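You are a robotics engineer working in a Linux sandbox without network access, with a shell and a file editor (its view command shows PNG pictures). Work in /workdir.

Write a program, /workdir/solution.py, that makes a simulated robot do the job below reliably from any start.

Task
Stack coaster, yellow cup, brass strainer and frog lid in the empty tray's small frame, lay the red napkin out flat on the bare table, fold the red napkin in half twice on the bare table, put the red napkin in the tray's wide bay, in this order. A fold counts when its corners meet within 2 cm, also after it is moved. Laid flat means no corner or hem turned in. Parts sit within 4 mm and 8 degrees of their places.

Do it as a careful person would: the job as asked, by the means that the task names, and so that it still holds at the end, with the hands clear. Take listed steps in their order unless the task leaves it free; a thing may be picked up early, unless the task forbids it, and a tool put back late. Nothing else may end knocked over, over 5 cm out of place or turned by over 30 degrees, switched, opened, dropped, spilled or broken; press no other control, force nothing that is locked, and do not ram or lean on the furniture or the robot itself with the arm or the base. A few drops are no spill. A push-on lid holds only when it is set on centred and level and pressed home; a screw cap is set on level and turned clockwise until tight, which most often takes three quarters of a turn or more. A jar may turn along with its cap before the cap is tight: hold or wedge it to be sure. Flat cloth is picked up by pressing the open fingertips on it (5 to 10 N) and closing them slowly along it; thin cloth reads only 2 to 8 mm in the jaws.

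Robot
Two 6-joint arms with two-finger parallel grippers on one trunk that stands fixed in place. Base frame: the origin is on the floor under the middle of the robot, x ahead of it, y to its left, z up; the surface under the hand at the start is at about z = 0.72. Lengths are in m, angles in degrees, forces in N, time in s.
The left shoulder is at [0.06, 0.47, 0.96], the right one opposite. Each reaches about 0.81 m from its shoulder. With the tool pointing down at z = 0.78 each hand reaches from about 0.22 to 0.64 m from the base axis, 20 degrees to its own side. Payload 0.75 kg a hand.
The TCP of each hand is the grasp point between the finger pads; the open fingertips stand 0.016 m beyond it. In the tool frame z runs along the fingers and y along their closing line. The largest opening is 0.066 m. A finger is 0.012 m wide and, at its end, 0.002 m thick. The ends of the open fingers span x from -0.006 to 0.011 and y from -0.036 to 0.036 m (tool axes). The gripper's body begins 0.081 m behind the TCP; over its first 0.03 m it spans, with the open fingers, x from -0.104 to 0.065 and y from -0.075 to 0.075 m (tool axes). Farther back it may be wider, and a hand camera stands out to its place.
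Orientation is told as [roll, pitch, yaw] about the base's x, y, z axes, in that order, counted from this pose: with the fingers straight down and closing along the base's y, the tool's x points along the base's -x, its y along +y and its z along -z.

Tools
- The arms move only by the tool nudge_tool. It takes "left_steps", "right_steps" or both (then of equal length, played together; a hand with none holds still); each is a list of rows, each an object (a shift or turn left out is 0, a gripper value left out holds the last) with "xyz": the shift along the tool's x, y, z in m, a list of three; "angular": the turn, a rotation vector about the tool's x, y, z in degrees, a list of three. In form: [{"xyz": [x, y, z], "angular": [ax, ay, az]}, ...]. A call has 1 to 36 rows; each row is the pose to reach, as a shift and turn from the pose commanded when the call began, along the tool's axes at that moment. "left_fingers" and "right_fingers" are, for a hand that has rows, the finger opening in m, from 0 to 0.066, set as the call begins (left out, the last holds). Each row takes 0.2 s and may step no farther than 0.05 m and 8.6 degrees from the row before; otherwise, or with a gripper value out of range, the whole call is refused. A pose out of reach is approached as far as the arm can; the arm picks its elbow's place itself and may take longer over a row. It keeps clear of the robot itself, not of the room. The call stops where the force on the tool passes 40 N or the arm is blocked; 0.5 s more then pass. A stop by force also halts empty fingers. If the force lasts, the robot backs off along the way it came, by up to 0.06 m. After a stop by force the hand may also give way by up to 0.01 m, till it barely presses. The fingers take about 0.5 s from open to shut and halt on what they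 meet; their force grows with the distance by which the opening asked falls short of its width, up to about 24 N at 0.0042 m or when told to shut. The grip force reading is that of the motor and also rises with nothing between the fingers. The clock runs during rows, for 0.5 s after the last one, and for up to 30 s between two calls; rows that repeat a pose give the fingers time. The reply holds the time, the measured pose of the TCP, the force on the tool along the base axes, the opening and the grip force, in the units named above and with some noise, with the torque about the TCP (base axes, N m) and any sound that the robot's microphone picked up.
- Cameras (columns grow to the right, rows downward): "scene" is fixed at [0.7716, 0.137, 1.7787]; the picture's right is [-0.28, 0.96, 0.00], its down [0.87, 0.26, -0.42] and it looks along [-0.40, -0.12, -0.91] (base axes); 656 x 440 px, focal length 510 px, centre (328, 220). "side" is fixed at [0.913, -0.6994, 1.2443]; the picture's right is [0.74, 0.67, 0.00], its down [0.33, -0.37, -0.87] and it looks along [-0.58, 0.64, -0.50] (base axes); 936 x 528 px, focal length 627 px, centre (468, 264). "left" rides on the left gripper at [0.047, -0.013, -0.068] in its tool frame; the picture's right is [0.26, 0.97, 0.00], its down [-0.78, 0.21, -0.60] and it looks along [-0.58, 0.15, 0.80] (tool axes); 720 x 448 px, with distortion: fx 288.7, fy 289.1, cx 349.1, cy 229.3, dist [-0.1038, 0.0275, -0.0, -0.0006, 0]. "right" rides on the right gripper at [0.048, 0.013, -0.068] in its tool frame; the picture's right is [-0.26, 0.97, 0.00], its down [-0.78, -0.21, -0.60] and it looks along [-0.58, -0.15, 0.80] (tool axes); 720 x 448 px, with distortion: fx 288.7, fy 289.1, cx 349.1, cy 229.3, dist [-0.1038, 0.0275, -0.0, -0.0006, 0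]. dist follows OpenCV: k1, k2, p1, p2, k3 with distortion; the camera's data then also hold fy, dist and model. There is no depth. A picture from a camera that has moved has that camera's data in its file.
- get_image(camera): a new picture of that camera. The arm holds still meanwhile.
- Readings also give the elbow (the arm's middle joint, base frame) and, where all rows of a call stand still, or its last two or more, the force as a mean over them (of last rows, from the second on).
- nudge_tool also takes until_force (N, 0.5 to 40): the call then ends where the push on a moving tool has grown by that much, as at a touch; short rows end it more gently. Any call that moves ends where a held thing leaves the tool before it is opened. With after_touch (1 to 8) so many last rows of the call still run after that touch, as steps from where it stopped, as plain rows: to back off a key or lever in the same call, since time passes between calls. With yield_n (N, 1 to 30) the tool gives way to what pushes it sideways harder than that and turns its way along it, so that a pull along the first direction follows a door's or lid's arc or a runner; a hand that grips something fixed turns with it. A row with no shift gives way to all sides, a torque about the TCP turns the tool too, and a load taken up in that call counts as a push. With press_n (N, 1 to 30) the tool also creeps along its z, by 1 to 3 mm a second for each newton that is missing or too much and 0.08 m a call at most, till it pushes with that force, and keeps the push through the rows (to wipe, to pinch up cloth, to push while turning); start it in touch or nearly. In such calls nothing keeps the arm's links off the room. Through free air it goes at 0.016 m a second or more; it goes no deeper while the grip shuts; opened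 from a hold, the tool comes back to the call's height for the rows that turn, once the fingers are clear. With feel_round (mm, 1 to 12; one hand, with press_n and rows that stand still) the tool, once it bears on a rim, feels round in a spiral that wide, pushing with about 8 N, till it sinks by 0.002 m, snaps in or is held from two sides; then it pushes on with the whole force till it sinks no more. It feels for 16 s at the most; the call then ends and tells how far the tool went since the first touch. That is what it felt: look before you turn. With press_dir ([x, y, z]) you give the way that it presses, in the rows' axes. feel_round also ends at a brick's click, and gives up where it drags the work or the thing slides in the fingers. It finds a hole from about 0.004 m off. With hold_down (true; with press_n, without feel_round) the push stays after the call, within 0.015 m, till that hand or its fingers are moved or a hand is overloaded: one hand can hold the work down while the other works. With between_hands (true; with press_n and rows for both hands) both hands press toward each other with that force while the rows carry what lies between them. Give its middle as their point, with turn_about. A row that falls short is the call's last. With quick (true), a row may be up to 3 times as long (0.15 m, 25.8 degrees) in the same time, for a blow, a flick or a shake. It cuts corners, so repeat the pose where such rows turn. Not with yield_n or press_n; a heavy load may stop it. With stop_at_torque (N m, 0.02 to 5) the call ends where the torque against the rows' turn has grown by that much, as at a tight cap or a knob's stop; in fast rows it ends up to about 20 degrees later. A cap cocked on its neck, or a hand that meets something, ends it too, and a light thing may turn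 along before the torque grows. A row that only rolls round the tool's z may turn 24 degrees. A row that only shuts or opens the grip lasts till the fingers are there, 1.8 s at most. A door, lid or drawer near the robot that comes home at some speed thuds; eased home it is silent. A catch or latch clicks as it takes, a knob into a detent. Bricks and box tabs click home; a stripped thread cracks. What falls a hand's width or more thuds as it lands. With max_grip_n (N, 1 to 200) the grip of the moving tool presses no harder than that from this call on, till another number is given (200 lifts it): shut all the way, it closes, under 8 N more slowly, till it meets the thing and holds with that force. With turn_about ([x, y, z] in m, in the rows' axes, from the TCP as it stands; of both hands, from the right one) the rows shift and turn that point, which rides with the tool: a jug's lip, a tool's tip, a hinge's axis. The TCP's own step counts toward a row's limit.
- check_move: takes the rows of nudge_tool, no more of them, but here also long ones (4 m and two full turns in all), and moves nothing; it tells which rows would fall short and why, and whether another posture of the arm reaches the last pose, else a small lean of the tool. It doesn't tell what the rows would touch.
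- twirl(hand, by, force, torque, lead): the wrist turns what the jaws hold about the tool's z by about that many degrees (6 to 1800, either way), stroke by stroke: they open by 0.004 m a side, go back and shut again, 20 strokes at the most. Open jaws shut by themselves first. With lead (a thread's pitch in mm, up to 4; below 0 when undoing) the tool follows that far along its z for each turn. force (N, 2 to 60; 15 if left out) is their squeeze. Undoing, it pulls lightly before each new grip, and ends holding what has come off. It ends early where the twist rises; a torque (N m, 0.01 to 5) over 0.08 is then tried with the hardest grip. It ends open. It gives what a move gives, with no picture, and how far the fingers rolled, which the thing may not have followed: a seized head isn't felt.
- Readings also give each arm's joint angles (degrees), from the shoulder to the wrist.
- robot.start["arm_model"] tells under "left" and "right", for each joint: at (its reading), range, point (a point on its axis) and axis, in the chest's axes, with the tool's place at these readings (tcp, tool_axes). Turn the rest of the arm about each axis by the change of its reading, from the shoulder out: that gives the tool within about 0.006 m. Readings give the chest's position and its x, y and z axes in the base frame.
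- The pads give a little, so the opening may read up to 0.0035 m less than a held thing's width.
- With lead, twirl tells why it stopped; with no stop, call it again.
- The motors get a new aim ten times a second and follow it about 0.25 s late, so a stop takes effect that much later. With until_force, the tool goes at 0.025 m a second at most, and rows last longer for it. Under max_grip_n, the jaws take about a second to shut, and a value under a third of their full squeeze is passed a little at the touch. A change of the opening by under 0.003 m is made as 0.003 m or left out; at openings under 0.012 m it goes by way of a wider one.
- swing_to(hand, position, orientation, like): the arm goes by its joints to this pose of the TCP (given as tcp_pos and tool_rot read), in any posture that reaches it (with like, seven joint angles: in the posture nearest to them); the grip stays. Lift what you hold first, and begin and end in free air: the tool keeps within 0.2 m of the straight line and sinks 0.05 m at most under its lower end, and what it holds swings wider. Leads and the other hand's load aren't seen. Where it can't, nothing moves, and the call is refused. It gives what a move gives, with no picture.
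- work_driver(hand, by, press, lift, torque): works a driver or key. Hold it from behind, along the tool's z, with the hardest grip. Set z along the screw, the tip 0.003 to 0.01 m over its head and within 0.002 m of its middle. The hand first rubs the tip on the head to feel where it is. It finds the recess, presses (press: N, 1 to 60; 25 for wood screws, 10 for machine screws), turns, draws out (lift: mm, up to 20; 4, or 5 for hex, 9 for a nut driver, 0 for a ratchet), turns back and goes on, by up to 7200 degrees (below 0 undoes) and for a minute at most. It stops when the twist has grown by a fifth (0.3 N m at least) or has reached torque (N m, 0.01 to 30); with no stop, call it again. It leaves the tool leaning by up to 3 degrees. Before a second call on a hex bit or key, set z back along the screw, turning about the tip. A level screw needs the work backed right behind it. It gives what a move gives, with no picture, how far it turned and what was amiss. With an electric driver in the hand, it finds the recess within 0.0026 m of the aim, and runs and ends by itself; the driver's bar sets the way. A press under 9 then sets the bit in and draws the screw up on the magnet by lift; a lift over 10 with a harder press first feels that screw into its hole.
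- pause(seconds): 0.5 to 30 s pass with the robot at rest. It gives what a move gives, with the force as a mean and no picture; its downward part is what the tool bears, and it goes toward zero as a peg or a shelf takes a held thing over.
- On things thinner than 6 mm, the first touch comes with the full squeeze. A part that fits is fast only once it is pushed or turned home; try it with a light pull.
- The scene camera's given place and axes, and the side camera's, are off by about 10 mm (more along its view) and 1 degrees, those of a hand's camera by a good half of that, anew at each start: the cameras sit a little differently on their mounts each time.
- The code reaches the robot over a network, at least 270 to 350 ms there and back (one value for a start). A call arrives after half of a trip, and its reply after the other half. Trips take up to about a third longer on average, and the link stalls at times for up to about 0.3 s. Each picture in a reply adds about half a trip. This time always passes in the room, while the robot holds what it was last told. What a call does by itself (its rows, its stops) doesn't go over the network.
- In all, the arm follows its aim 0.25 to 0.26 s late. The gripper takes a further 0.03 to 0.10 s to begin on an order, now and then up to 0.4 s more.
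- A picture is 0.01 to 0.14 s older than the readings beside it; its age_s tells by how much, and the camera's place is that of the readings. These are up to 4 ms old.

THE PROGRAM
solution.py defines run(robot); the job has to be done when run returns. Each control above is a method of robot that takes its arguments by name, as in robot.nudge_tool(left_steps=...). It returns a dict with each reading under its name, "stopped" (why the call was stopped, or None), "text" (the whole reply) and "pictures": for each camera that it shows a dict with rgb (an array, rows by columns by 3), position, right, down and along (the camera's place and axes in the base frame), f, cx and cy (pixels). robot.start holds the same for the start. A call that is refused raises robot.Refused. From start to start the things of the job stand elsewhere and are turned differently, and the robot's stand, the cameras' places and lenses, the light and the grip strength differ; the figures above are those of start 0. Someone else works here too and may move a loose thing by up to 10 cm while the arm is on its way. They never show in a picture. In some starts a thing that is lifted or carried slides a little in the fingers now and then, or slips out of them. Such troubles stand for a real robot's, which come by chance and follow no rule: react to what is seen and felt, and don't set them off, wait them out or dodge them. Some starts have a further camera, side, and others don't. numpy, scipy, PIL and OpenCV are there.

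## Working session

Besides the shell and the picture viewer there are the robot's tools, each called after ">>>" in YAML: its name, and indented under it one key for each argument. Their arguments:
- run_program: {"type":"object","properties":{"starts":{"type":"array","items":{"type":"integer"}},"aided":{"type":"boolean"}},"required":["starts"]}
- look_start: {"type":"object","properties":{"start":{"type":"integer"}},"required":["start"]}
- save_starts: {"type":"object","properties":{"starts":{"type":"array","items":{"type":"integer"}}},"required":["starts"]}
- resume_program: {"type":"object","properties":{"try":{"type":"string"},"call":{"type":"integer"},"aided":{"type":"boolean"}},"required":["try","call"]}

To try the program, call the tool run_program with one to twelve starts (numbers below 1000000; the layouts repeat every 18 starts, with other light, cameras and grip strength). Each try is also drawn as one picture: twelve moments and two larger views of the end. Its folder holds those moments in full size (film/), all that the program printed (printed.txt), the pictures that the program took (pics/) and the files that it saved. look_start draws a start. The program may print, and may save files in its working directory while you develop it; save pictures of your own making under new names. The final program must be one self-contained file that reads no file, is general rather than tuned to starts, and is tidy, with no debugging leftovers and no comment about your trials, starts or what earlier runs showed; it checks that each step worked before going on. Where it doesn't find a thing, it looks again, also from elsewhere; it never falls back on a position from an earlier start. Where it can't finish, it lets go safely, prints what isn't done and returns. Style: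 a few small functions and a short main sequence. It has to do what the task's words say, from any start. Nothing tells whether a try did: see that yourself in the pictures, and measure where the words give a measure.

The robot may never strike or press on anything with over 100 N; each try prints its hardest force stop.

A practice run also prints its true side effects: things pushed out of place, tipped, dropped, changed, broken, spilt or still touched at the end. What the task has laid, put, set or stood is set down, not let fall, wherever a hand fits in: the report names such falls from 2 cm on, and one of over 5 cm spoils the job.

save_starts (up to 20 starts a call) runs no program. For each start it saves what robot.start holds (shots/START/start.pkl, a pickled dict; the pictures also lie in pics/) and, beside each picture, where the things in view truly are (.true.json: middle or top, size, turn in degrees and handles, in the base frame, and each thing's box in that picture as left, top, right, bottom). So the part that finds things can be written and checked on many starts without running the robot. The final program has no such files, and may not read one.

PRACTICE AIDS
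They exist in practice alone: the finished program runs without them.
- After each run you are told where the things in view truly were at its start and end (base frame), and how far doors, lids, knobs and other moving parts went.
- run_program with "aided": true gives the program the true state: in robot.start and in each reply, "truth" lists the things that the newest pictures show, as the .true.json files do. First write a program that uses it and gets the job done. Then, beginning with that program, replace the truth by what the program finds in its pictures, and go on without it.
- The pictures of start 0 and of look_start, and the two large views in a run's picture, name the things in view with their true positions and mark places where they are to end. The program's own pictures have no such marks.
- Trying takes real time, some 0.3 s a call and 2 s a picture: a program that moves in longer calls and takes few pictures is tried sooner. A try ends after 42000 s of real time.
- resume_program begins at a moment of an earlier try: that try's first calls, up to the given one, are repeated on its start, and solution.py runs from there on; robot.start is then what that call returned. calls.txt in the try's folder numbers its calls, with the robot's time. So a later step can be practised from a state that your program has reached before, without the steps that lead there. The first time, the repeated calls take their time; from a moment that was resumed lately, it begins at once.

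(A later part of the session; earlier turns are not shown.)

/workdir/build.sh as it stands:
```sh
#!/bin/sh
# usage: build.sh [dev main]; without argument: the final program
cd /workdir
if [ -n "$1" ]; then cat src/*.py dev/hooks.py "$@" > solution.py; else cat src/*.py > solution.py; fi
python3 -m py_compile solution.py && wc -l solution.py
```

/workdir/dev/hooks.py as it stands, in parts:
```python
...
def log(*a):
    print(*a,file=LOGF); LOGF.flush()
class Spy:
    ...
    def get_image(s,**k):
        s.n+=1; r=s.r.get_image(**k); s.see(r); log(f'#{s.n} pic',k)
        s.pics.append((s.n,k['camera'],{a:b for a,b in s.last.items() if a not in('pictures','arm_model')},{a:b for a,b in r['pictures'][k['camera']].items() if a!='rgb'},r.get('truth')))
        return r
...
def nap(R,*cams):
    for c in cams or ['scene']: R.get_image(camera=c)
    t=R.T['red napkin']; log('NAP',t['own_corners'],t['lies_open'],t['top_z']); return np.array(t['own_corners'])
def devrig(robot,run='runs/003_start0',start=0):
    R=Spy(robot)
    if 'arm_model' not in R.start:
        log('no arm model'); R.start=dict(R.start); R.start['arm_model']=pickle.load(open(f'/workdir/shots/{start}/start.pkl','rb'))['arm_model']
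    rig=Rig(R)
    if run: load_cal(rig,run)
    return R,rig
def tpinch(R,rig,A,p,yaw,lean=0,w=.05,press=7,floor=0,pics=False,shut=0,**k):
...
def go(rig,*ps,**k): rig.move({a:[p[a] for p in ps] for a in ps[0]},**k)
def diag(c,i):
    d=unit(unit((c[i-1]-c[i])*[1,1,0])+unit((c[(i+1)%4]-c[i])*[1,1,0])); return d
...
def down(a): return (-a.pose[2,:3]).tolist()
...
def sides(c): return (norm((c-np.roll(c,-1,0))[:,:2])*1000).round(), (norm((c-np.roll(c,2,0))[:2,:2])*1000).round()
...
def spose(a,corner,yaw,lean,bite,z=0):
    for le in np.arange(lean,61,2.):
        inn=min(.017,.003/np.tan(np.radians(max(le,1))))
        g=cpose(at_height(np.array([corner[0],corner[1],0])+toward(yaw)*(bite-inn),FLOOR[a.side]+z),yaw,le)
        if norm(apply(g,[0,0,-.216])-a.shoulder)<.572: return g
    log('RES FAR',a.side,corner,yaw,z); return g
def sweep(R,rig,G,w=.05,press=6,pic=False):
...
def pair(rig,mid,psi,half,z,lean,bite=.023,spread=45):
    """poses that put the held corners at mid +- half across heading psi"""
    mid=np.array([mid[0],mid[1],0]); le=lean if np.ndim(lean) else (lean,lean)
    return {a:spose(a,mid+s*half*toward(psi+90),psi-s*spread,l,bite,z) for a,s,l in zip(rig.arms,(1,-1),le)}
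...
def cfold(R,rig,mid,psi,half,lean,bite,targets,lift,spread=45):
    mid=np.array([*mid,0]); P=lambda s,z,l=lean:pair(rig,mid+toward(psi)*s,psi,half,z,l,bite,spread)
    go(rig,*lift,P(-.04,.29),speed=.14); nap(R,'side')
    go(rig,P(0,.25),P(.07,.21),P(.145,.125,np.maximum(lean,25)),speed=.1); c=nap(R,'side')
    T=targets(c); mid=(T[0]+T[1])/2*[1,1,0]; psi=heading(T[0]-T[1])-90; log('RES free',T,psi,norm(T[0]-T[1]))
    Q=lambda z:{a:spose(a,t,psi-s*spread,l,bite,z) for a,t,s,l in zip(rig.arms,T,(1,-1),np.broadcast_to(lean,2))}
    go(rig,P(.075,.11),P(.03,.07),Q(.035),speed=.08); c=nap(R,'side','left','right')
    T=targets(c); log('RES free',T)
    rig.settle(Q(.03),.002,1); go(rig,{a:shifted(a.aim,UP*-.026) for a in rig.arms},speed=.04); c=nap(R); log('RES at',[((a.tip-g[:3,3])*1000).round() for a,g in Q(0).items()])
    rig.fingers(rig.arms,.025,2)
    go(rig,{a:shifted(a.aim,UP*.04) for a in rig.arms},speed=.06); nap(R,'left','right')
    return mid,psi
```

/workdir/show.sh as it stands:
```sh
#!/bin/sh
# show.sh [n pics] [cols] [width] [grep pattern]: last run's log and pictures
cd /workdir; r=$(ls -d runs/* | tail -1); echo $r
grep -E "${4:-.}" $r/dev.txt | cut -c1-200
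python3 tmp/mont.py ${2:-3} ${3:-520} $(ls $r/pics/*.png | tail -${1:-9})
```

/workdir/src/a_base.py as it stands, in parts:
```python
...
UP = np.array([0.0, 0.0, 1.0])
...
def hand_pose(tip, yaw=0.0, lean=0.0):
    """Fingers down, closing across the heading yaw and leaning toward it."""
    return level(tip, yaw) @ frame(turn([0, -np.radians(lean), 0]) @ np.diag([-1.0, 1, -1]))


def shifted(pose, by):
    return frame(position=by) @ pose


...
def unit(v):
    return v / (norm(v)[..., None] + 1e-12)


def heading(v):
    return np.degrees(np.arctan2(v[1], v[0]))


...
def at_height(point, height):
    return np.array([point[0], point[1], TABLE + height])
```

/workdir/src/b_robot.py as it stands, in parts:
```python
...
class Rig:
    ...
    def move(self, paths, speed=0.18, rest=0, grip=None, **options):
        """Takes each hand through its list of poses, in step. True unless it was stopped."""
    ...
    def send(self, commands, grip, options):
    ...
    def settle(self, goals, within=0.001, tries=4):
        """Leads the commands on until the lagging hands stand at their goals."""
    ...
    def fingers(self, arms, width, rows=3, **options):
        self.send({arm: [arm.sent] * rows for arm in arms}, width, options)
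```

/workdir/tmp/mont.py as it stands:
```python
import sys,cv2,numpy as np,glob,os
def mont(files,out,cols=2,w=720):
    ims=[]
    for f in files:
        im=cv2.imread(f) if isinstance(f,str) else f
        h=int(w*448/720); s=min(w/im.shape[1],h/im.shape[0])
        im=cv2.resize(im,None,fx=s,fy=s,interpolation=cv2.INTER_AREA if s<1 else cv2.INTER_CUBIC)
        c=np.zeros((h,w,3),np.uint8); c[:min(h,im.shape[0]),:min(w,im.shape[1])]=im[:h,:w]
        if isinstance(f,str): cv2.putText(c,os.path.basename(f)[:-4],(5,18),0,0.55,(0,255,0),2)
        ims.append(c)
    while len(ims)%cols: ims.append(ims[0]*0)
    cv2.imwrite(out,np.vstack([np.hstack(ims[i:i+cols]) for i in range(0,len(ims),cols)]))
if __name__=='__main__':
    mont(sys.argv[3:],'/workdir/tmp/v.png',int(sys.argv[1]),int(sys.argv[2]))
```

>>> resume_program:
  try: "039_start0"
  call: 145
  aided: true

```text
start 0: the program ran to its end; ended at 268 s after 33 calls; force stops 0; side effects: cup lotus was pushed out of place; dish frog was pushed out of place; cup carved was pushed out of place; picture: runs/040_start0/film.png
truly, at the start (base frame, m): wooden coaster middle [0.597, 0.286, 0.728], turned 164.0 degrees; yellow guest cup middle [0.587, 0.156, 0.745], turned 103.0 degrees; brass strainer middle [0.428, 0.124, 0.736], turned 94.0 degrees; frog lid middle [0.366, 0.035, 0.737], turned -45.0 degrees; red napkin middle [0.399, -0.296, 0.738], its own corners [[0.318, -0.228, 0.749], [0.323, -0.365, 0.748], [0.481, -0.365, 0.725], [0.466, -0.215, 0.73]], 31% lying open; bare table top [0.493, 0.04, 0.72], turned -90.0 degrees; tray's wide bay top [0.385, 0.364, 0.726], turned -90.0 degrees; guest tray middle [0.385, 0.32, 0.728], turned -90.0 degrees; bamboo dish middle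 [0.401, -0.297, 0.731], turned -86.0 degrees; spare wooden slat middle [0.692, 0.385, 0.886], turned -90.0 degrees; white-rimmed tasting cup middle [0.795, 0.153, 0.754], turned -160.0 degrees
truly, at the end (base frame, m): wooden coaster middle [0.665, 0.268, 0.728], turned 167.0 degrees; yellow guest cup middle [0.387, 0.229, 0.751], turned 134.0 degrees; brass strainer middle [0.387, 0.229, 0.77], turned 136.0 degrees; frog lid middle [0.387, 0.228, 0.797], turned 10.0 degrees; red napkin middle [0.47, -0.016, 0.725], its own corners [[0.538, 0.115, 0.737], [0.33, -0.042, 0.721], [0.324, -0.061, 0.721], [0.531, 0.117, 0.721]], 50% lying open; bare table top [0.493, 0.04, 0.72], turned -90.0 degrees; tray's wide bay top [0.385, 0.364, 0.726], turned -90.0 degrees; bamboo dish middle [0.402, -0.296, 0.731], turned -86.0 degrees; guest tray middle [0.385, 0.32, 0.728], turned -90.0 degrees
truly, parts that move: tea scale tare button slides from 0 (shut) to 2 (open) mm: -0 at the start, -0 to -0 on the way, -0 at the end
```

```bash
cd /workdir && ./show.sh 16 4 400 "RES|NAP|reach|left the"; tail -1 $(ls -d runs/* | tail -1)/calls.txt | cut -c1-100
```

```text
runs/040_start0
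NAP [[0.324, 0.117, 0.758], [0.304, -0.125, 0.723], [0.579, -0.133, 0.721], [0.569, 0.135, 0.726]] 0.92 0.758
NAP [[0.312, 0.131, 0.739], [0.303, -0.126, 0.721], [0.579, -0.133, 0.721], [0.569, 0.135, 0.726]] 0.93 0.739
RES (array([257., 276., 268., 257.]), array([375., 373.]))
RES sweep left [ 1.  2. -2.] [ 1.  2. -2.] [-8. -8. -2.] w 0.0019
RES sweep right [ 1.  1. -1.] [ 1.  1. -1.] [ 3.  1. -1.] w 0.0019
NAP [[0.405, 0.158, 1.025], [0.261, -0.054, 1.009], [0.292, -0.068, 0.758], [0.439, 0.157, 0.79]] 0.13 1.025
NAP [[0.565, 0.067, 0.865], [0.425, -0.147, 0.848], [0.337, -0.074, 0.721], [0.536, 0.108, 0.721]] 0.44 0.869
RES free (array([0.536, 0.108, 0.721]), array([ 0.337, -0.074,  0.721])) -47.55481004584674 0.269675731203236
RES FAR left [0.5867 0.0528 0.    ] -92.55481004584675 0.11
NAP [[0.536, 0.097, 0.765], [0.344, -0.074, 0.754], [0.325, -0.062, 0.721], [0.532, 0.115, 0.721]] 0.49 0.766
RES free (array([0.532, 0.115, 0.721]), array([ 0.325, -0.062,  0.721]))
NAP [[0.534, 0.099, 0.768], [0.334, -0.062, 0.728], [0.324, -0.062, 0.721], [0.531, 0.115, 0.721]] 0.48 0.768
RES at [array([-1., -7., 21.]), array([2., 1., 7.])]
NAP [[0.538, 0.115, 0.737], [0.33, -0.042, 0.721], [0.324, -0.061, 0.721], [0.531, 0.117, 0.721]] 0.5 0.744
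NAP [[0.538, 0.115, 0.737], [0.33, -0.042, 0.721], [0.324, -0.061, 0.721], [0.531, 0.117, 0.721]] 0.5 0.744
RES err [ 7. -2. 16.] [ 6. 19.  0.]
178 267.9 s get_image
```

View /workdir/tmp/v.png

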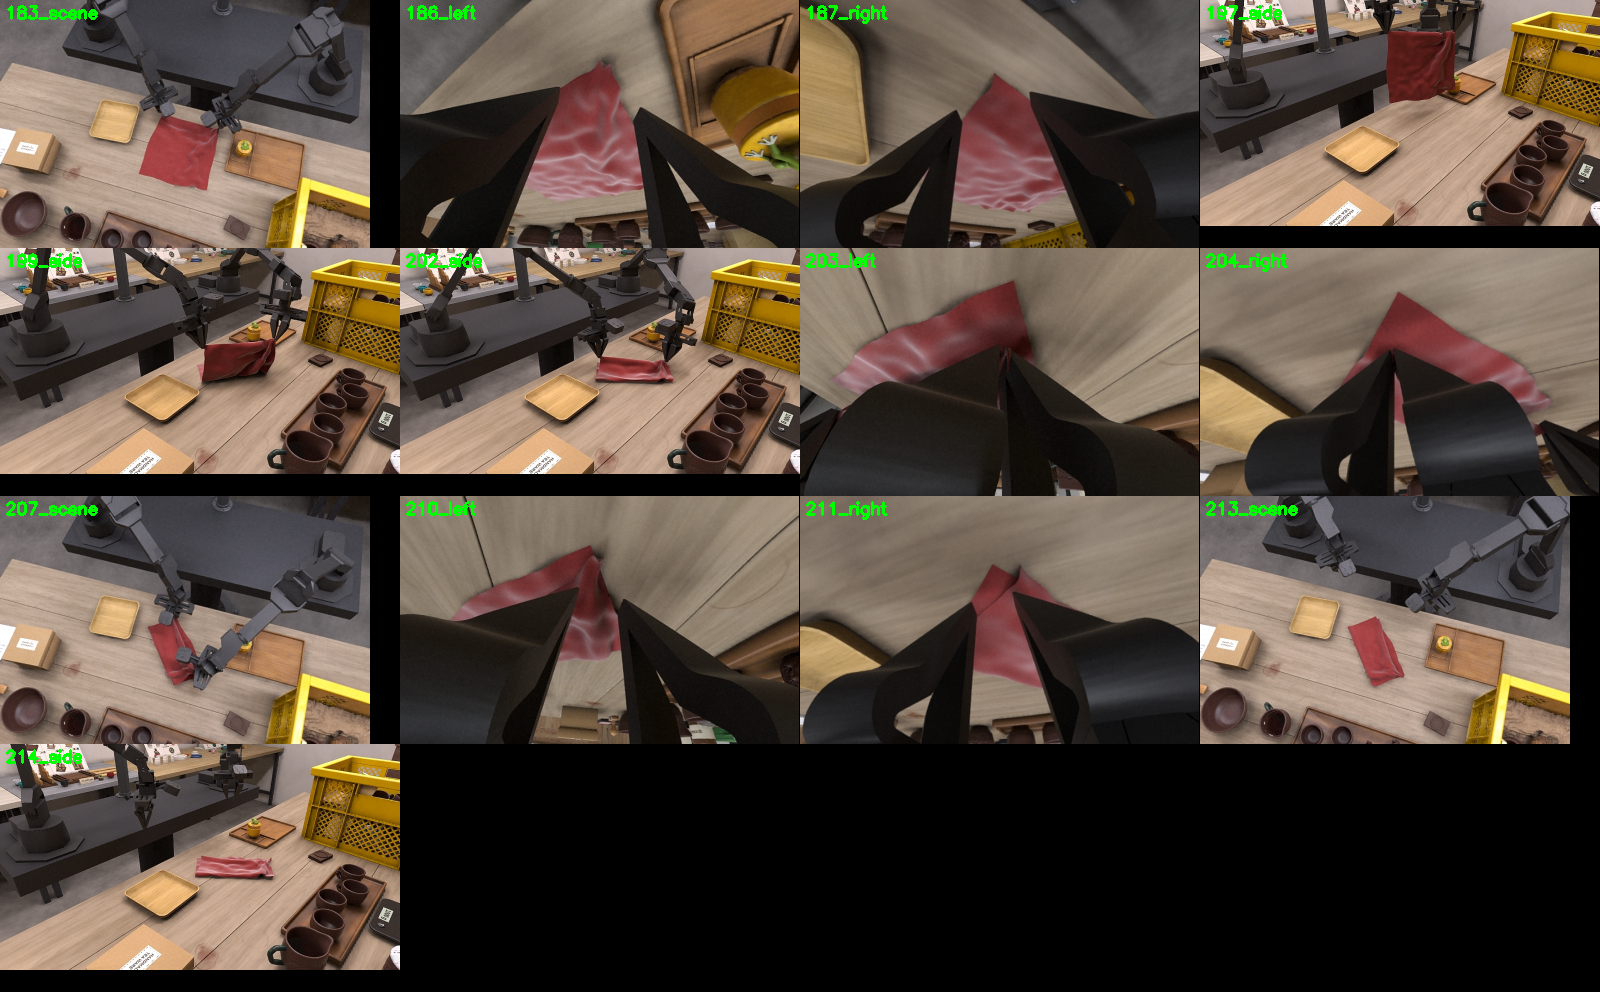

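```bash
cd /workdir && python3 - <<'EOF'
import cv2,sys; sys.path.insert(0,'tmp'); from mont import mont
f=['runs/040_start0/pics/186_left.png','runs/040_start0/pics/210_left.png','runs/040_start0/pics/211_right.png','runs/039_start0/pics/166_left.png','runs/012_start0/pics/'+sorted(x for x in __import__('os').listdir('runs/012_start0/pics') if 'left.png' in x)[0],'runs/037_start0/pics/142_right.png']
ims=[(255*(cv2.imread(x)[60:280,190:540]/255.)**.7).astype('uint8') for x in f]
mont(ims,'tmp/v.png',3,520)
EOF
```

```text
(no output)
```

View /workdir/tmp/v.png

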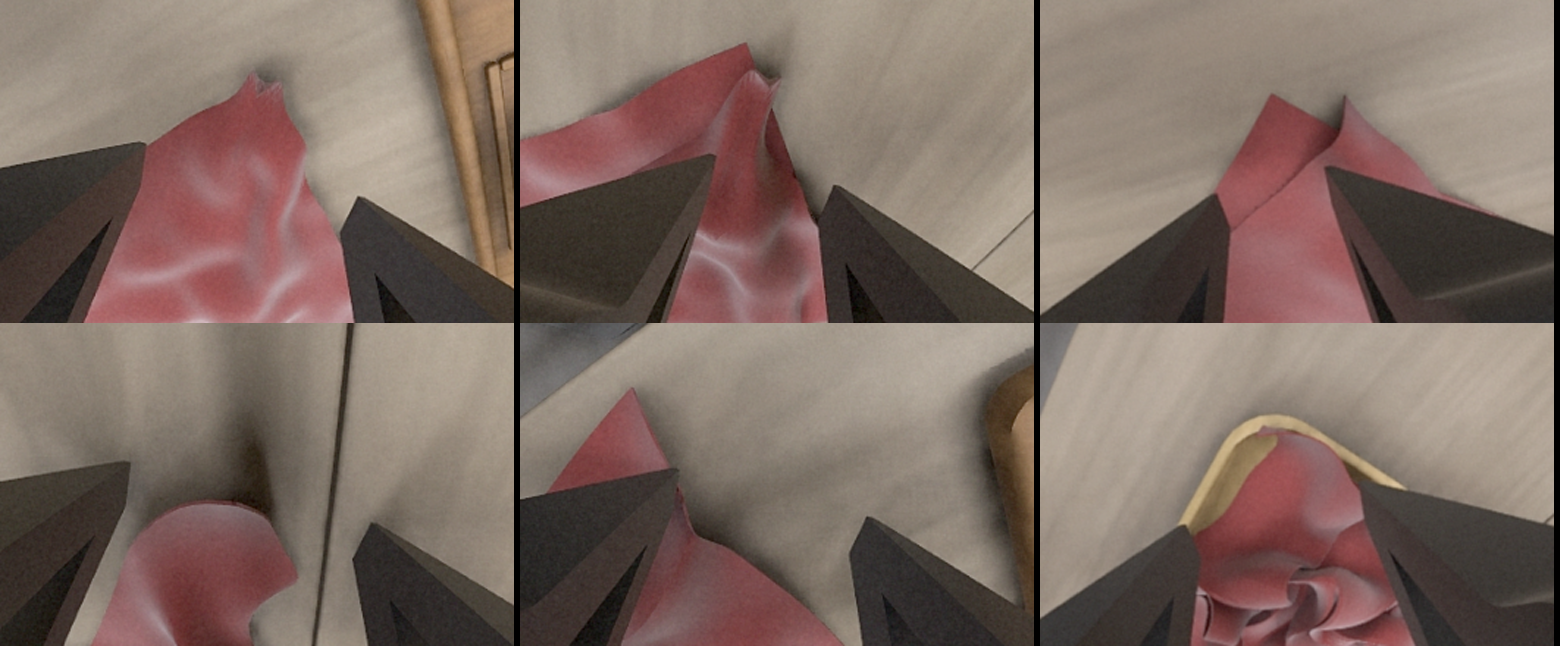

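```bash
cd /workdir
grep NAP runs/011_start0/dev.txt | head -2; grep NAP runs/008_start0/dev.txt | tail -1
cat > dev/x3.py <<'EOF'
def run(robot):
    R,rig=devrig(robot); L,A=rig.arms
    c=nap(R); R.pause(seconds=6); c=nap(R)
    d=diag(c,0); g=hand_pose(at_height(c[0]+d*.010,.005),-80,0)
    rig.move({A:[shifted(g,UP*.05)]},grip=.006); R.get_image(camera='right')
    rig.move({A:[shifted(g,UP*-.002)]},speed=.05); rig.send({A:[A.sent]*4},None,dict(press_n=4,press_dir=down(A))); nap(R,'right')
    rig.move({A:[shifted(g,UP*.05)]},speed=.08,grip=.04); c=nap(R,'right'); R.pause(seconds=3); nap(R,'right')
EOF
./build.sh dev/x3.py
```

```text
NAP [[0.462, 0.03, 0.753], [0.313, -0.175, 0.721], [0.435, -0.298, 0.725], [0.409, -0.197, 0.721]] 0.47 0.76
NAP [[0.444, 0.16, 0.75], [0.315, -0.08, 0.721], [0.429, -0.21, 0.721], [0.409, -0.092, 0.721]] 0.52 0.76
NAP [[0.313, -0.018, 0.733], [0.31, -0.288, 0.755], [0.442, -0.321, 0.725], [0.466, -0.201, 0.734]] 0.41 0.765
433 solution.py
```

>>> resume_program:
  try: "036_start0"
  call: 128
  aided: true

```text
start 0: the program ran to its end; ended at 207 s after 12 calls; force stops 0; side effects: cup lotus was pushed out of place; dish frog was pushed out of place; cup carved was pushed out of place; picture: runs/041_start0/film.png
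truly, at the start (base frame, m): wooden coaster middle [0.597, 0.286, 0.728], turned 164.0 degrees; yellow guest cup middle [0.587, 0.156, 0.745], turned 103.0 degrees; brass strainer middle [0.428, 0.124, 0.736], turned 94.0 degrees; frog lid middle [0.366, 0.035, 0.737], turned -45.0 degrees; red napkin middle [0.399, -0.296, 0.738], its own corners [[0.318, -0.228, 0.749], [0.323, -0.365, 0.748], [0.481, -0.365, 0.725], [0.466, -0.215, 0.73]], 31% lying open; bare table top [0.493, 0.04, 0.72], turned -90.0 degrees; tray's wide bay top [0.385, 0.364, 0.726], turned -90.0 degrees; guest tray middle [0.385, 0.32, 0.728], turned -90.0 degrees; bamboo dish middle [0.401, -0.297, 0.731], turned -86.0 degrees; spare wooden slat middle [0.692, 0.385, 0.886], turned -90.0 degrees; white-rimmed tasting cup middle [0.795, 0.153, 0.754], turned -160.0 degrees
truly, at the end (base frame, m): wooden coaster middle [0.665, 0.268, 0.728], turned 167.0 degrees; yellow guest cup middle [0.387, 0.229, 0.751], turned 134.0 degrees; brass strainer middle [0.387, 0.229, 0.77], turned 136.0 degrees; frog lid middle [0.387, 0.228, 0.797], turned 10.0 degrees; red napkin middle [0.407, -0.158, 0.736], its own corners [[0.43, 0.021, 0.734], [0.289, -0.21, 0.726], [0.44, -0.304, 0.725], [0.409, -0.225, 0.735]], 46% lying open; bare table top [0.493, 0.04, 0.72], turned -90.0 degrees; tray's wide bay top [0.385, 0.364, 0.726], turned -90.0 degrees; guest tray middle [0.385, 0.32, 0.728], turned -90.0 degrees; bamboo dish middle [0.402, -0.296, 0.731], turned -86.0 degrees; moss-glazed tasting cup middle [0.799, -0.031, 0.754], turned 150.0 degrees; wooden tea tray middle [0.815, 0.015, 0.73], turned -91.0 degrees; white-rimmed tasting cup middle [0.795, 0.153, 0.754], turned -160.0 degrees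; pitted tasting cup middle [0.827, 0.057, 0.756], turned 175.0 degrees; black tasting cup middle [0.824, -0.13, 0.756], turned 125.0 degrees
```

```bash
cd /workdir && ./show.sh 4 4 400 "RES|NAP|reach|left the"
```

```text
runs/041_start0
NAP [[0.43, 0.021, 0.734], [0.289, -0.21, 0.726], [0.44, -0.304, 0.725], [0.409, -0.225, 0.735]] 0.46 0.769
NAP [[0.43, 0.021, 0.734], [0.289, -0.21, 0.726], [0.44, -0.304, 0.725], [0.409, -0.225, 0.735]] 0.46 0.769
#6 t=198.4 rt=10 6 {} r:[0.4303, 0.0281, 0.788][2.5, 5.8, -83.3] F[-11.8, -15.0, 11.3] w0.0065  ['right hand out of reach, approached as far as the arm can: row 6 (row 6: joint 2 at its end (1 is at t
NAP [[0.43, 0.021, 0.734], [0.289, -0.21, 0.726], [0.44, -0.304, 0.725], [0.409, -0.225, 0.735]] 0.46 0.769
NAP [[0.43, 0.021, 0.734], [0.289, -0.21, 0.726], [0.44, -0.304, 0.725], [0.409, -0.225, 0.735]] 0.46 0.769
NAP [[0.43, 0.021, 0.734], [0.289, -0.21, 0.726], [0.44, -0.304, 0.725], [0.409, -0.225, 0.735]] 0.46 0.769
```

View /workdir/tmp/v.png

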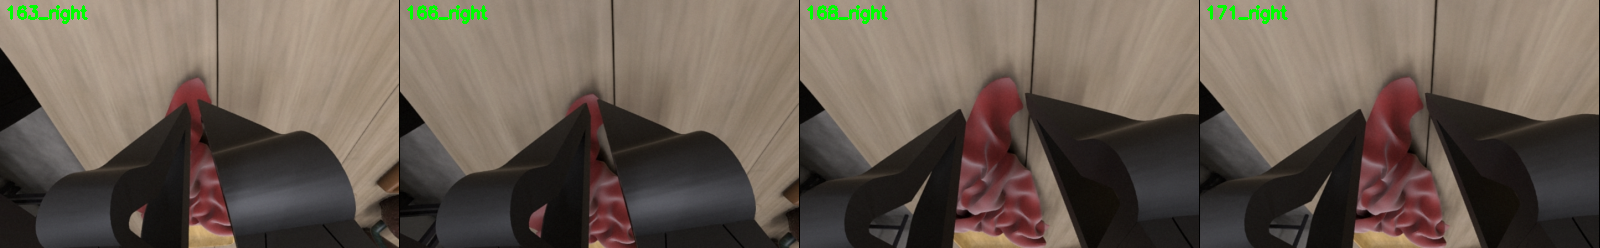

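```bash
cd /workdir
python3 - <<'EOF'
s=open('dev/hooks.py').read()
s=s.replace("go(rig,P(0,.25),P(.07,.21),P(.145,.125,np.maximum(lean,25)),speed=.1)","go(rig,P(0,.245),P(.06,.195),P(.115,.12),speed=.1)")
s=s.replace("go(rig,P(.075,.11),P(.03,.07),Q(.035),speed=.08)","go(rig,P(.065,.105),P(.025,.07),Q(.035),speed=.08)")
s=s.replace("""    rig.settle(Q(.03),.002,1); go(rig,{a:shifted(a.aim,UP*-.026) for a in rig.arms},speed=.04); c=nap(R)""","""    go(rig,Q(.012),speed=.05); rig.settle(Q(.007),.002,2); c=nap(R)""")
s=s.replace("rig.fingers(rig.arms,.025,2)\n    go(rig,{a:shifted(a.aim,UP*.04) for a in rig.arms},speed=.06); nap(R,'left','right')","rig.fingers(rig.arms,.014,1); nap(R)\n    go(rig,{a:shifted(a.aim,UP*.05) for a in rig.arms},speed=.06); rig.fingers(rig.arms,.05,1); nap(R,'left','right')")
open('dev/hooks.py','w').write(s)
EOF
cat > dev/x4.py <<'EOF'
def run(robot):
    R,rig=devrig(robot); L,A=rig.arms
    rig.fingers([L],.05,1,max_grip_n=200)
    c=nap(R); mid=np.array([.401,-.297,c[0,2]]); d=unit(mid-c[0])
    g=tpinch(R,rig,A,c[0]+d*.04,heading(-d),0,.04,7,.005)
    rig.move({A:[shifted(g,UP*.05),hand_pose([.39,-.16,.775],115,10),hand_pose([.43,.04,.76],95,32),hand_pose([.435,.07,.73],95,35)]},speed=.1)
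    rig.send({A:[A.sent]*3},None,dict(press_n=5,press_dir=down(A))); rig.send({A:[A.sent]*1},.05,dict(press_n=5,press_dir=down(A)))
    rig.move({A:[hand_pose([.42,.04,.82],95,30),hand_pose([.25,-.25,.90],45,0)]},speed=.18); c=nap(R,'scene')
    if not sweep(R,rig,{L:spose(L,c[1],heading(diag(c,1)),10,.023)},pic=True): return
    rig.move({L:[shifted(L.aim,UP*.04),spose(L,[.31,.08],-45,10,.023,.035)]},speed=.1); c=nap(R,'scene')
    if not sweep(R,rig,{A:spose(A,c[2],heading(diag(c,2)),0,.023)},pic=True): return
    rig.move({A:[shifted(A.aim,UP*.04)]},speed=.08)
    P=lambda x,z,l,h=.135:pair(rig,[x,0],0,h,z,l)
    go(rig,P(.37,.15,15,.125),P(.49,.31,45),P(.59,.30,55),speed=.14); nap(R,'side')
    go(rig,P(.55,.22,45),P(.34,.03,10),P(.30,.015,10),P(.295,.003,10),speed=.1); nap(R)
    rig.fingers([L,A],.045,2)
    go(rig,P(.295,.06,10)); c=nap(R,'left','right','side'); log('RES',sides(c))
EOF
./build.sh dev/x4.py
```

```text
443 solution.py
```

>>> resume_program:
  try: "004_start0"
  call: 113
  aided: true

```text
start 0: the program ran to its end; ended at 234 s after 38 calls; force stops 0; side effects: cup lotus was pushed out of place; dish frog was pushed out of place; cup carved was pushed out of place; picture: runs/042_start0/film.png
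truly, at the start (base frame, m): wooden coaster middle [0.597, 0.286, 0.728], turned 164.0 degrees; yellow guest cup middle [0.587, 0.156, 0.745], turned 103.0 degrees; brass strainer middle [0.428, 0.124, 0.736], turned 94.0 degrees; frog lid middle [0.366, 0.035, 0.737], turned -45.0 degrees; red napkin middle [0.399, -0.296, 0.738], its own corners [[0.318, -0.228, 0.749], [0.323, -0.365, 0.748], [0.481, -0.365, 0.725], [0.466, -0.215, 0.73]], 31% lying open; bare table top [0.493, 0.04, 0.72], turned -90.0 degrees; tray's wide bay top [0.385, 0.364, 0.726], turned -90.0 degrees; guest tray middle [0.385, 0.32, 0.728], turned -90.0 degrees; bamboo dish middle [0.401, -0.297, 0.731], turned -86.0 degrees; spare wooden slat middle [0.692, 0.385, 0.886], turned -90.0 degrees; white-rimmed tasting cup middle [0.795, 0.153, 0.754], turned -160.0 degrees
truly, at the end (base frame, m): wooden coaster middle [0.665, 0.268, 0.728], turned 167.0 degrees; yellow guest cup middle [0.387, 0.229, 0.751], turned 134.0 degrees; brass strainer middle [0.387, 0.229, 0.77], turned 136.0 degrees; frog lid middle [0.387, 0.228, 0.797], turned 10.0 degrees; red napkin middle [0.429, 0.009, 0.724], its own corners [[0.56, 0.154, 0.732], [0.297, 0.135, 0.721], [0.301, -0.125, 0.721], [0.505, -0.109, 0.721]], 91% lying open; bare table top [0.493, 0.04, 0.72], turned -90.0 degrees; tray's wide bay top [0.385, 0.364, 0.726], turned -90.0 degrees; bamboo dish middle [0.402, -0.297, 0.731], turned -86.0 degrees; guest tray middle [0.385, 0.32, 0.728], turned -90.0 degrees
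```

```bash
cd /workdir && ./show.sh 11 4 400 "RES|NAP|reach|left the"; tail -1 $(ls -d runs/* | tail -1)/calls.txt | cut -c1-100
```

```text
runs/042_start0
NAP [[0.318, -0.228, 0.749], [0.323, -0.365, 0.748], [0.481, -0.365, 0.725], [0.466, -0.215, 0.73]] 0.31 0.766
NAP [[0.439, 0.118, 0.725], [0.252, -0.052, 0.721], [0.417, -0.255, 0.725], [0.416, -0.139, 0.721]] 0.71 0.751
RES sweep left [ 2. -3. -0.] [ 3. -3. -1.] [ 4. -1. -1.] w 0.0019
NAP [[0.459, 0.124, 0.724], [0.308, 0.085, 0.753], [0.291, -0.178, 0.721], [0.414, -0.137, 0.721]] 0.62 0.759
RES sweep right [-2. -1. -1.] [-2. -1. -1.] [ 4. -5. -1.] w 0.0019
NAP [[0.63, 0.155, 0.791], [0.594, 0.134, 1.015], [0.599, -0.11, 1.015], [0.605, -0.109, 0.774]] 0.19 1.034
NAP [[0.56, 0.156, 0.729], [0.298, 0.134, 0.734], [0.298, -0.119, 0.726], [0.506, -0.109, 0.721]] 0.89 0.738
NAP [[0.56, 0.154, 0.732], [0.297, 0.135, 0.721], [0.301, -0.125, 0.721], [0.505, -0.109, 0.721]] 0.91 0.738
RES (array([264., 260., 205., 269.]), array([381., 321.]))
151 233.3 s get_image
```

View /workdir/tmp/v.png

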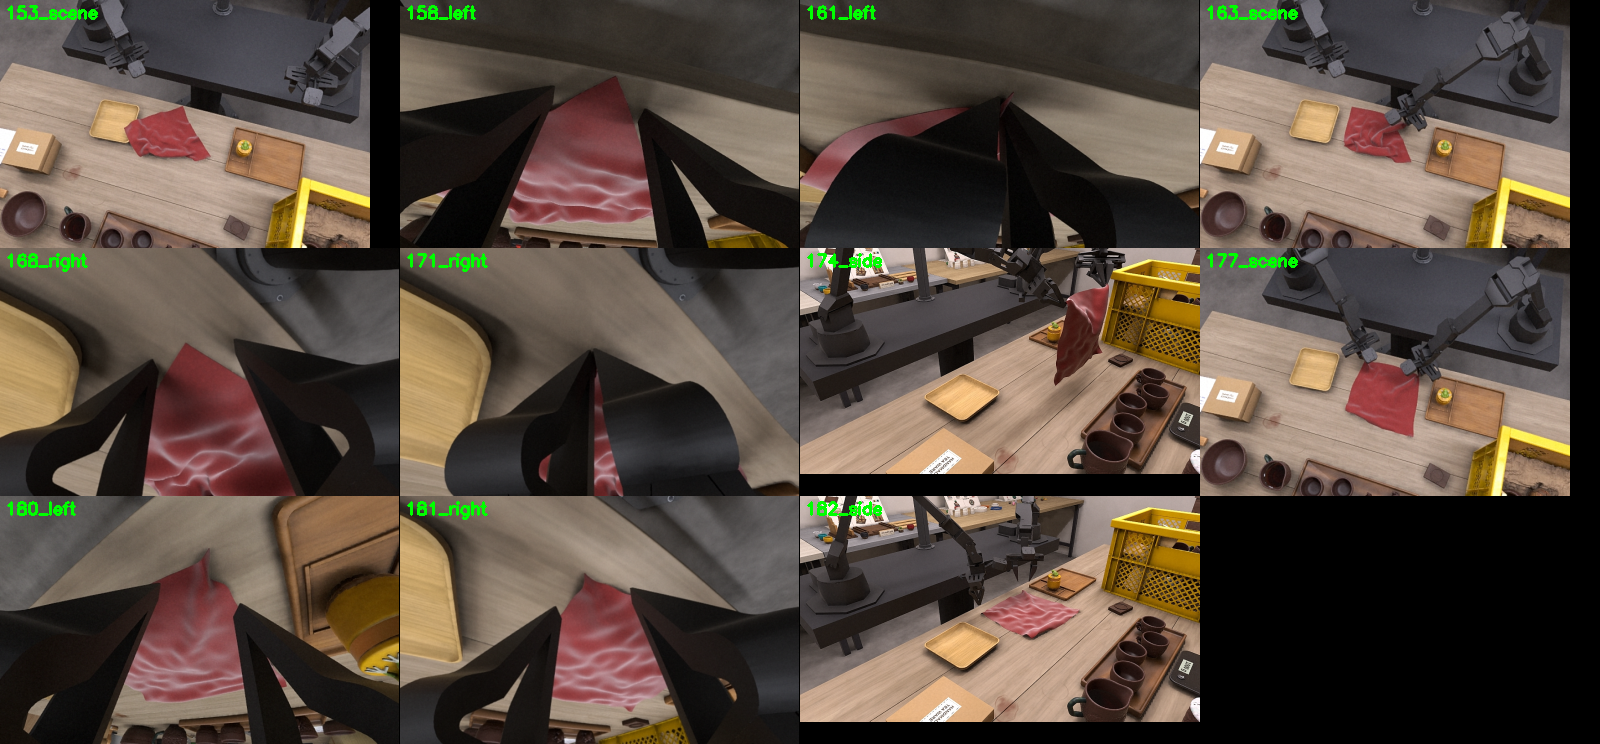

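```bash
cd /workdir
tail -12 runs/042_start0/calls.txt | tr '\n' ';'; python3 - <<'EOF'
s=open('/workdir/dev/hooks.py').read()
s=s.replace("go(rig,P(0,.245),P(.06,.195),P(.115,.12),speed=.1)","go(rig,P(-.02,.245),P(.05,.22),P(.09,.17),P(.115,.12),speed=.1)")
open('/workdir/dev/hooks.py','w').write(s)
EOF
cat > dev/x4.py <<'EOF'
def run(robot):
    R,rig=devrig(robot); L,A=rig.arms
    P=lambda x,z,l,h=.135:pair(rig,[x,0],0,h,z,l)
    go(rig,P(.585,.245,50),P(.50,.215,35),P(.42,.16,20),P(.35,.08,10),P(.305,.025,10),P(.295,.003,10),speed=.1); nap(R)
    rig.fingers([L,A],.045,1)
    go(rig,P(.295,.06,10)); c=nap(R,'side'); log('RES',sides(c))
    if sides(c)[0].min()<245: return
    if not sweep(R,rig,{L:spose(L,c[1],-45,10,.023),A:spose(A,c[2],45,10,.023)}): return
    H=.132
    lift=[pair(rig,[.30,0],0,H,.05,10),pair(rig,[.33,0],0,H,.18,10),pair(rig,[.34,.02],-15,H,.29,10)]
    mid,psi=cfold(R,rig,[.362,.035],-30,H,10,.023,lambda c:(c[0],c[3]),lift)
    go(rig,pair(rig,mid,psi,H,.14,10),{L:hand_pose([.30,.15,.90],-40,0),A:hand_pose([.24,-.22,.88],45,0)}); c=nap(R,'scene','side'); log('RES err',(c[1]-c[0])*1000,(c[2]-c[3])*1000)
EOF
./build.sh dev/x4.py
```

```text
140 216.2 s nudge_tool;141 216.5 s get_image;142 218.1 s nudge_tool;143 222.6 s nudge_tool;144 222.9 s get_image;145 228.8 s nudge_tool;146 229.1 s get_image;147 230.7 s nudge_tool;148 232.0 s nudge_tool;149 232.3 s get_image;150 232.8 s get_image;151 233.3 s get_image;438 solution.py
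```

>>> resume_program:
  try: "042_start0"
  call: 144
  aided: true

```text
start 0: the program ran to its end; ended at 270 s after 33 calls; force stops 0; side effects: cup lotus was pushed out of place; dish frog was pushed out of place; cup carved was pushed out of place; picture: runs/043_start0/film.png
truly, at the start (base frame, m): wooden coaster middle [0.597, 0.286, 0.728], turned 164.0 degrees; yellow guest cup middle [0.587, 0.156, 0.745], turned 103.0 degrees; brass strainer middle [0.428, 0.124, 0.736], turned 94.0 degrees; frog lid middle [0.366, 0.035, 0.737], turned -45.0 degrees; red napkin middle [0.399, -0.296, 0.738], its own corners [[0.318, -0.228, 0.749], [0.323, -0.365, 0.748], [0.481, -0.365, 0.725], [0.466, -0.215, 0.73]], 31% lying open; bare table top [0.493, 0.04, 0.72], turned -90.0 degrees; tray's wide bay top [0.385, 0.364, 0.726], turned -90.0 degrees; guest tray middle [0.385, 0.32, 0.728], turned -90.0 degrees; bamboo dish middle [0.401, -0.297, 0.731], turned -86.0 degrees; spare wooden slat middle [0.692, 0.385, 0.886], turned -90.0 degrees; white-rimmed tasting cup middle [0.795, 0.153, 0.754], turned -160.0 degrees
truly, at the end (base frame, m): wooden coaster middle [0.665, 0.268, 0.728], turned 167.0 degrees; yellow guest cup middle [0.387, 0.229, 0.751], turned 134.0 degrees; brass strainer middle [0.387, 0.229, 0.77], turned 136.0 degrees; frog lid middle [0.387, 0.228, 0.797], turned 10.0 degrees; red napkin middle [0.446, 0.005, 0.724], its own corners [[0.442, 0.157, 0.724], [0.453, 0.154, 0.721], [0.33, -0.077, 0.728], [0.334, -0.096, 0.721]], 51% lying open; bare table top [0.493, 0.04, 0.72], turned -90.0 degrees; tray's wide bay top [0.385, 0.364, 0.726], turned -90.0 degrees; bamboo dish middle [0.402, -0.297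, 0.731], turned -86.0 degrees; guest tray middle [0.385, 0.32, 0.728], turned -90.0 degrees
truly, parts that move: tea scale tare button slides from 0 (shut) to 2 (open) mm: -0 at the start, -0 to -0 on the way, -0 at the end
```

```bash
cd /workdir && ./show.sh 12 4 400 "RES|NAP|reach|left the"; tail -1 $(ls -d runs/* | tail -1)/calls.txt | cut -c1-100
```

```text
runs/043_start0
NAP [[0.565, 0.16, 0.731], [0.305, 0.134, 0.738], [0.313, -0.121, 0.73], [0.581, -0.113, 0.732]] 0.94 0.74
NAP [[0.566, 0.159, 0.732], [0.305, 0.141, 0.721], [0.315, -0.127, 0.721], [0.581, -0.113, 0.731]] 0.95 0.734
RES (array([262., 268., 266., 272.]), array([381., 375.]))
RES sweep left [ 2. -0. -2.] [ 2. -1. -2.] [-4. -8. -2.] w 0.0016
RES sweep right [ 2. -0. -1.] [ 2. -0. -1.] [ 3.  2. -1.] w 0.0014
NAP [[0.429, 0.166, 0.774], [0.397, 0.166, 1.007], [0.263, -0.057, 1.014], [0.299, -0.07, 0.771]] 0.16 1.023
NAP [[0.449, 0.151, 0.728], [0.536, 0.085, 0.839], [0.397, -0.132, 0.848], [0.328, -0.094, 0.721]] 0.5 0.857
RES free (array([0.449, 0.151, 0.728]), array([ 0.328, -0.094,  0.721])) -26.283732098066444 0.27334044706190114
NAP [[0.443, 0.153, 0.727], [0.45, 0.146, 0.745], [0.33, -0.087, 0.766], [0.331, -0.095, 0.721]] 0.48 0.775
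RES free (array([0.443, 0.153, 0.727]), array([ 0.331, -0.095,  0.721]))
NAP [[0.441, 0.154, 0.728], [0.446, 0.147, 0.731], [0.333, -0.091, 0.735], [0.333, -0.096, 0.721]] 0.48 0.744
RES at [array([-1., -2.,  7.]), array([2., 3., 8.])]
NAP [[0.442, 0.157, 0.724], [0.452, 0.154, 0.721], [0.349, -0.088, 0.722], [0.334, -0.096, 0.721]] 0.51 0.74
NAP [[0.442, 0.157, 0.724], [0.453, 0.154, 0.721], [0.33, -0.077, 0.728], [0.334, -0.096, 0.721]] 0.51 0.739
NAP [[0.442, 0.157, 0.724], [0.453, 0.154, 0.721], [0.33, -0.077, 0.728], [0.334, -0.096, 0.721]] 0.51 0.739
RES err [11. -3. -3.] [-4. 19.  7.]
177 269.5 s get_image
```

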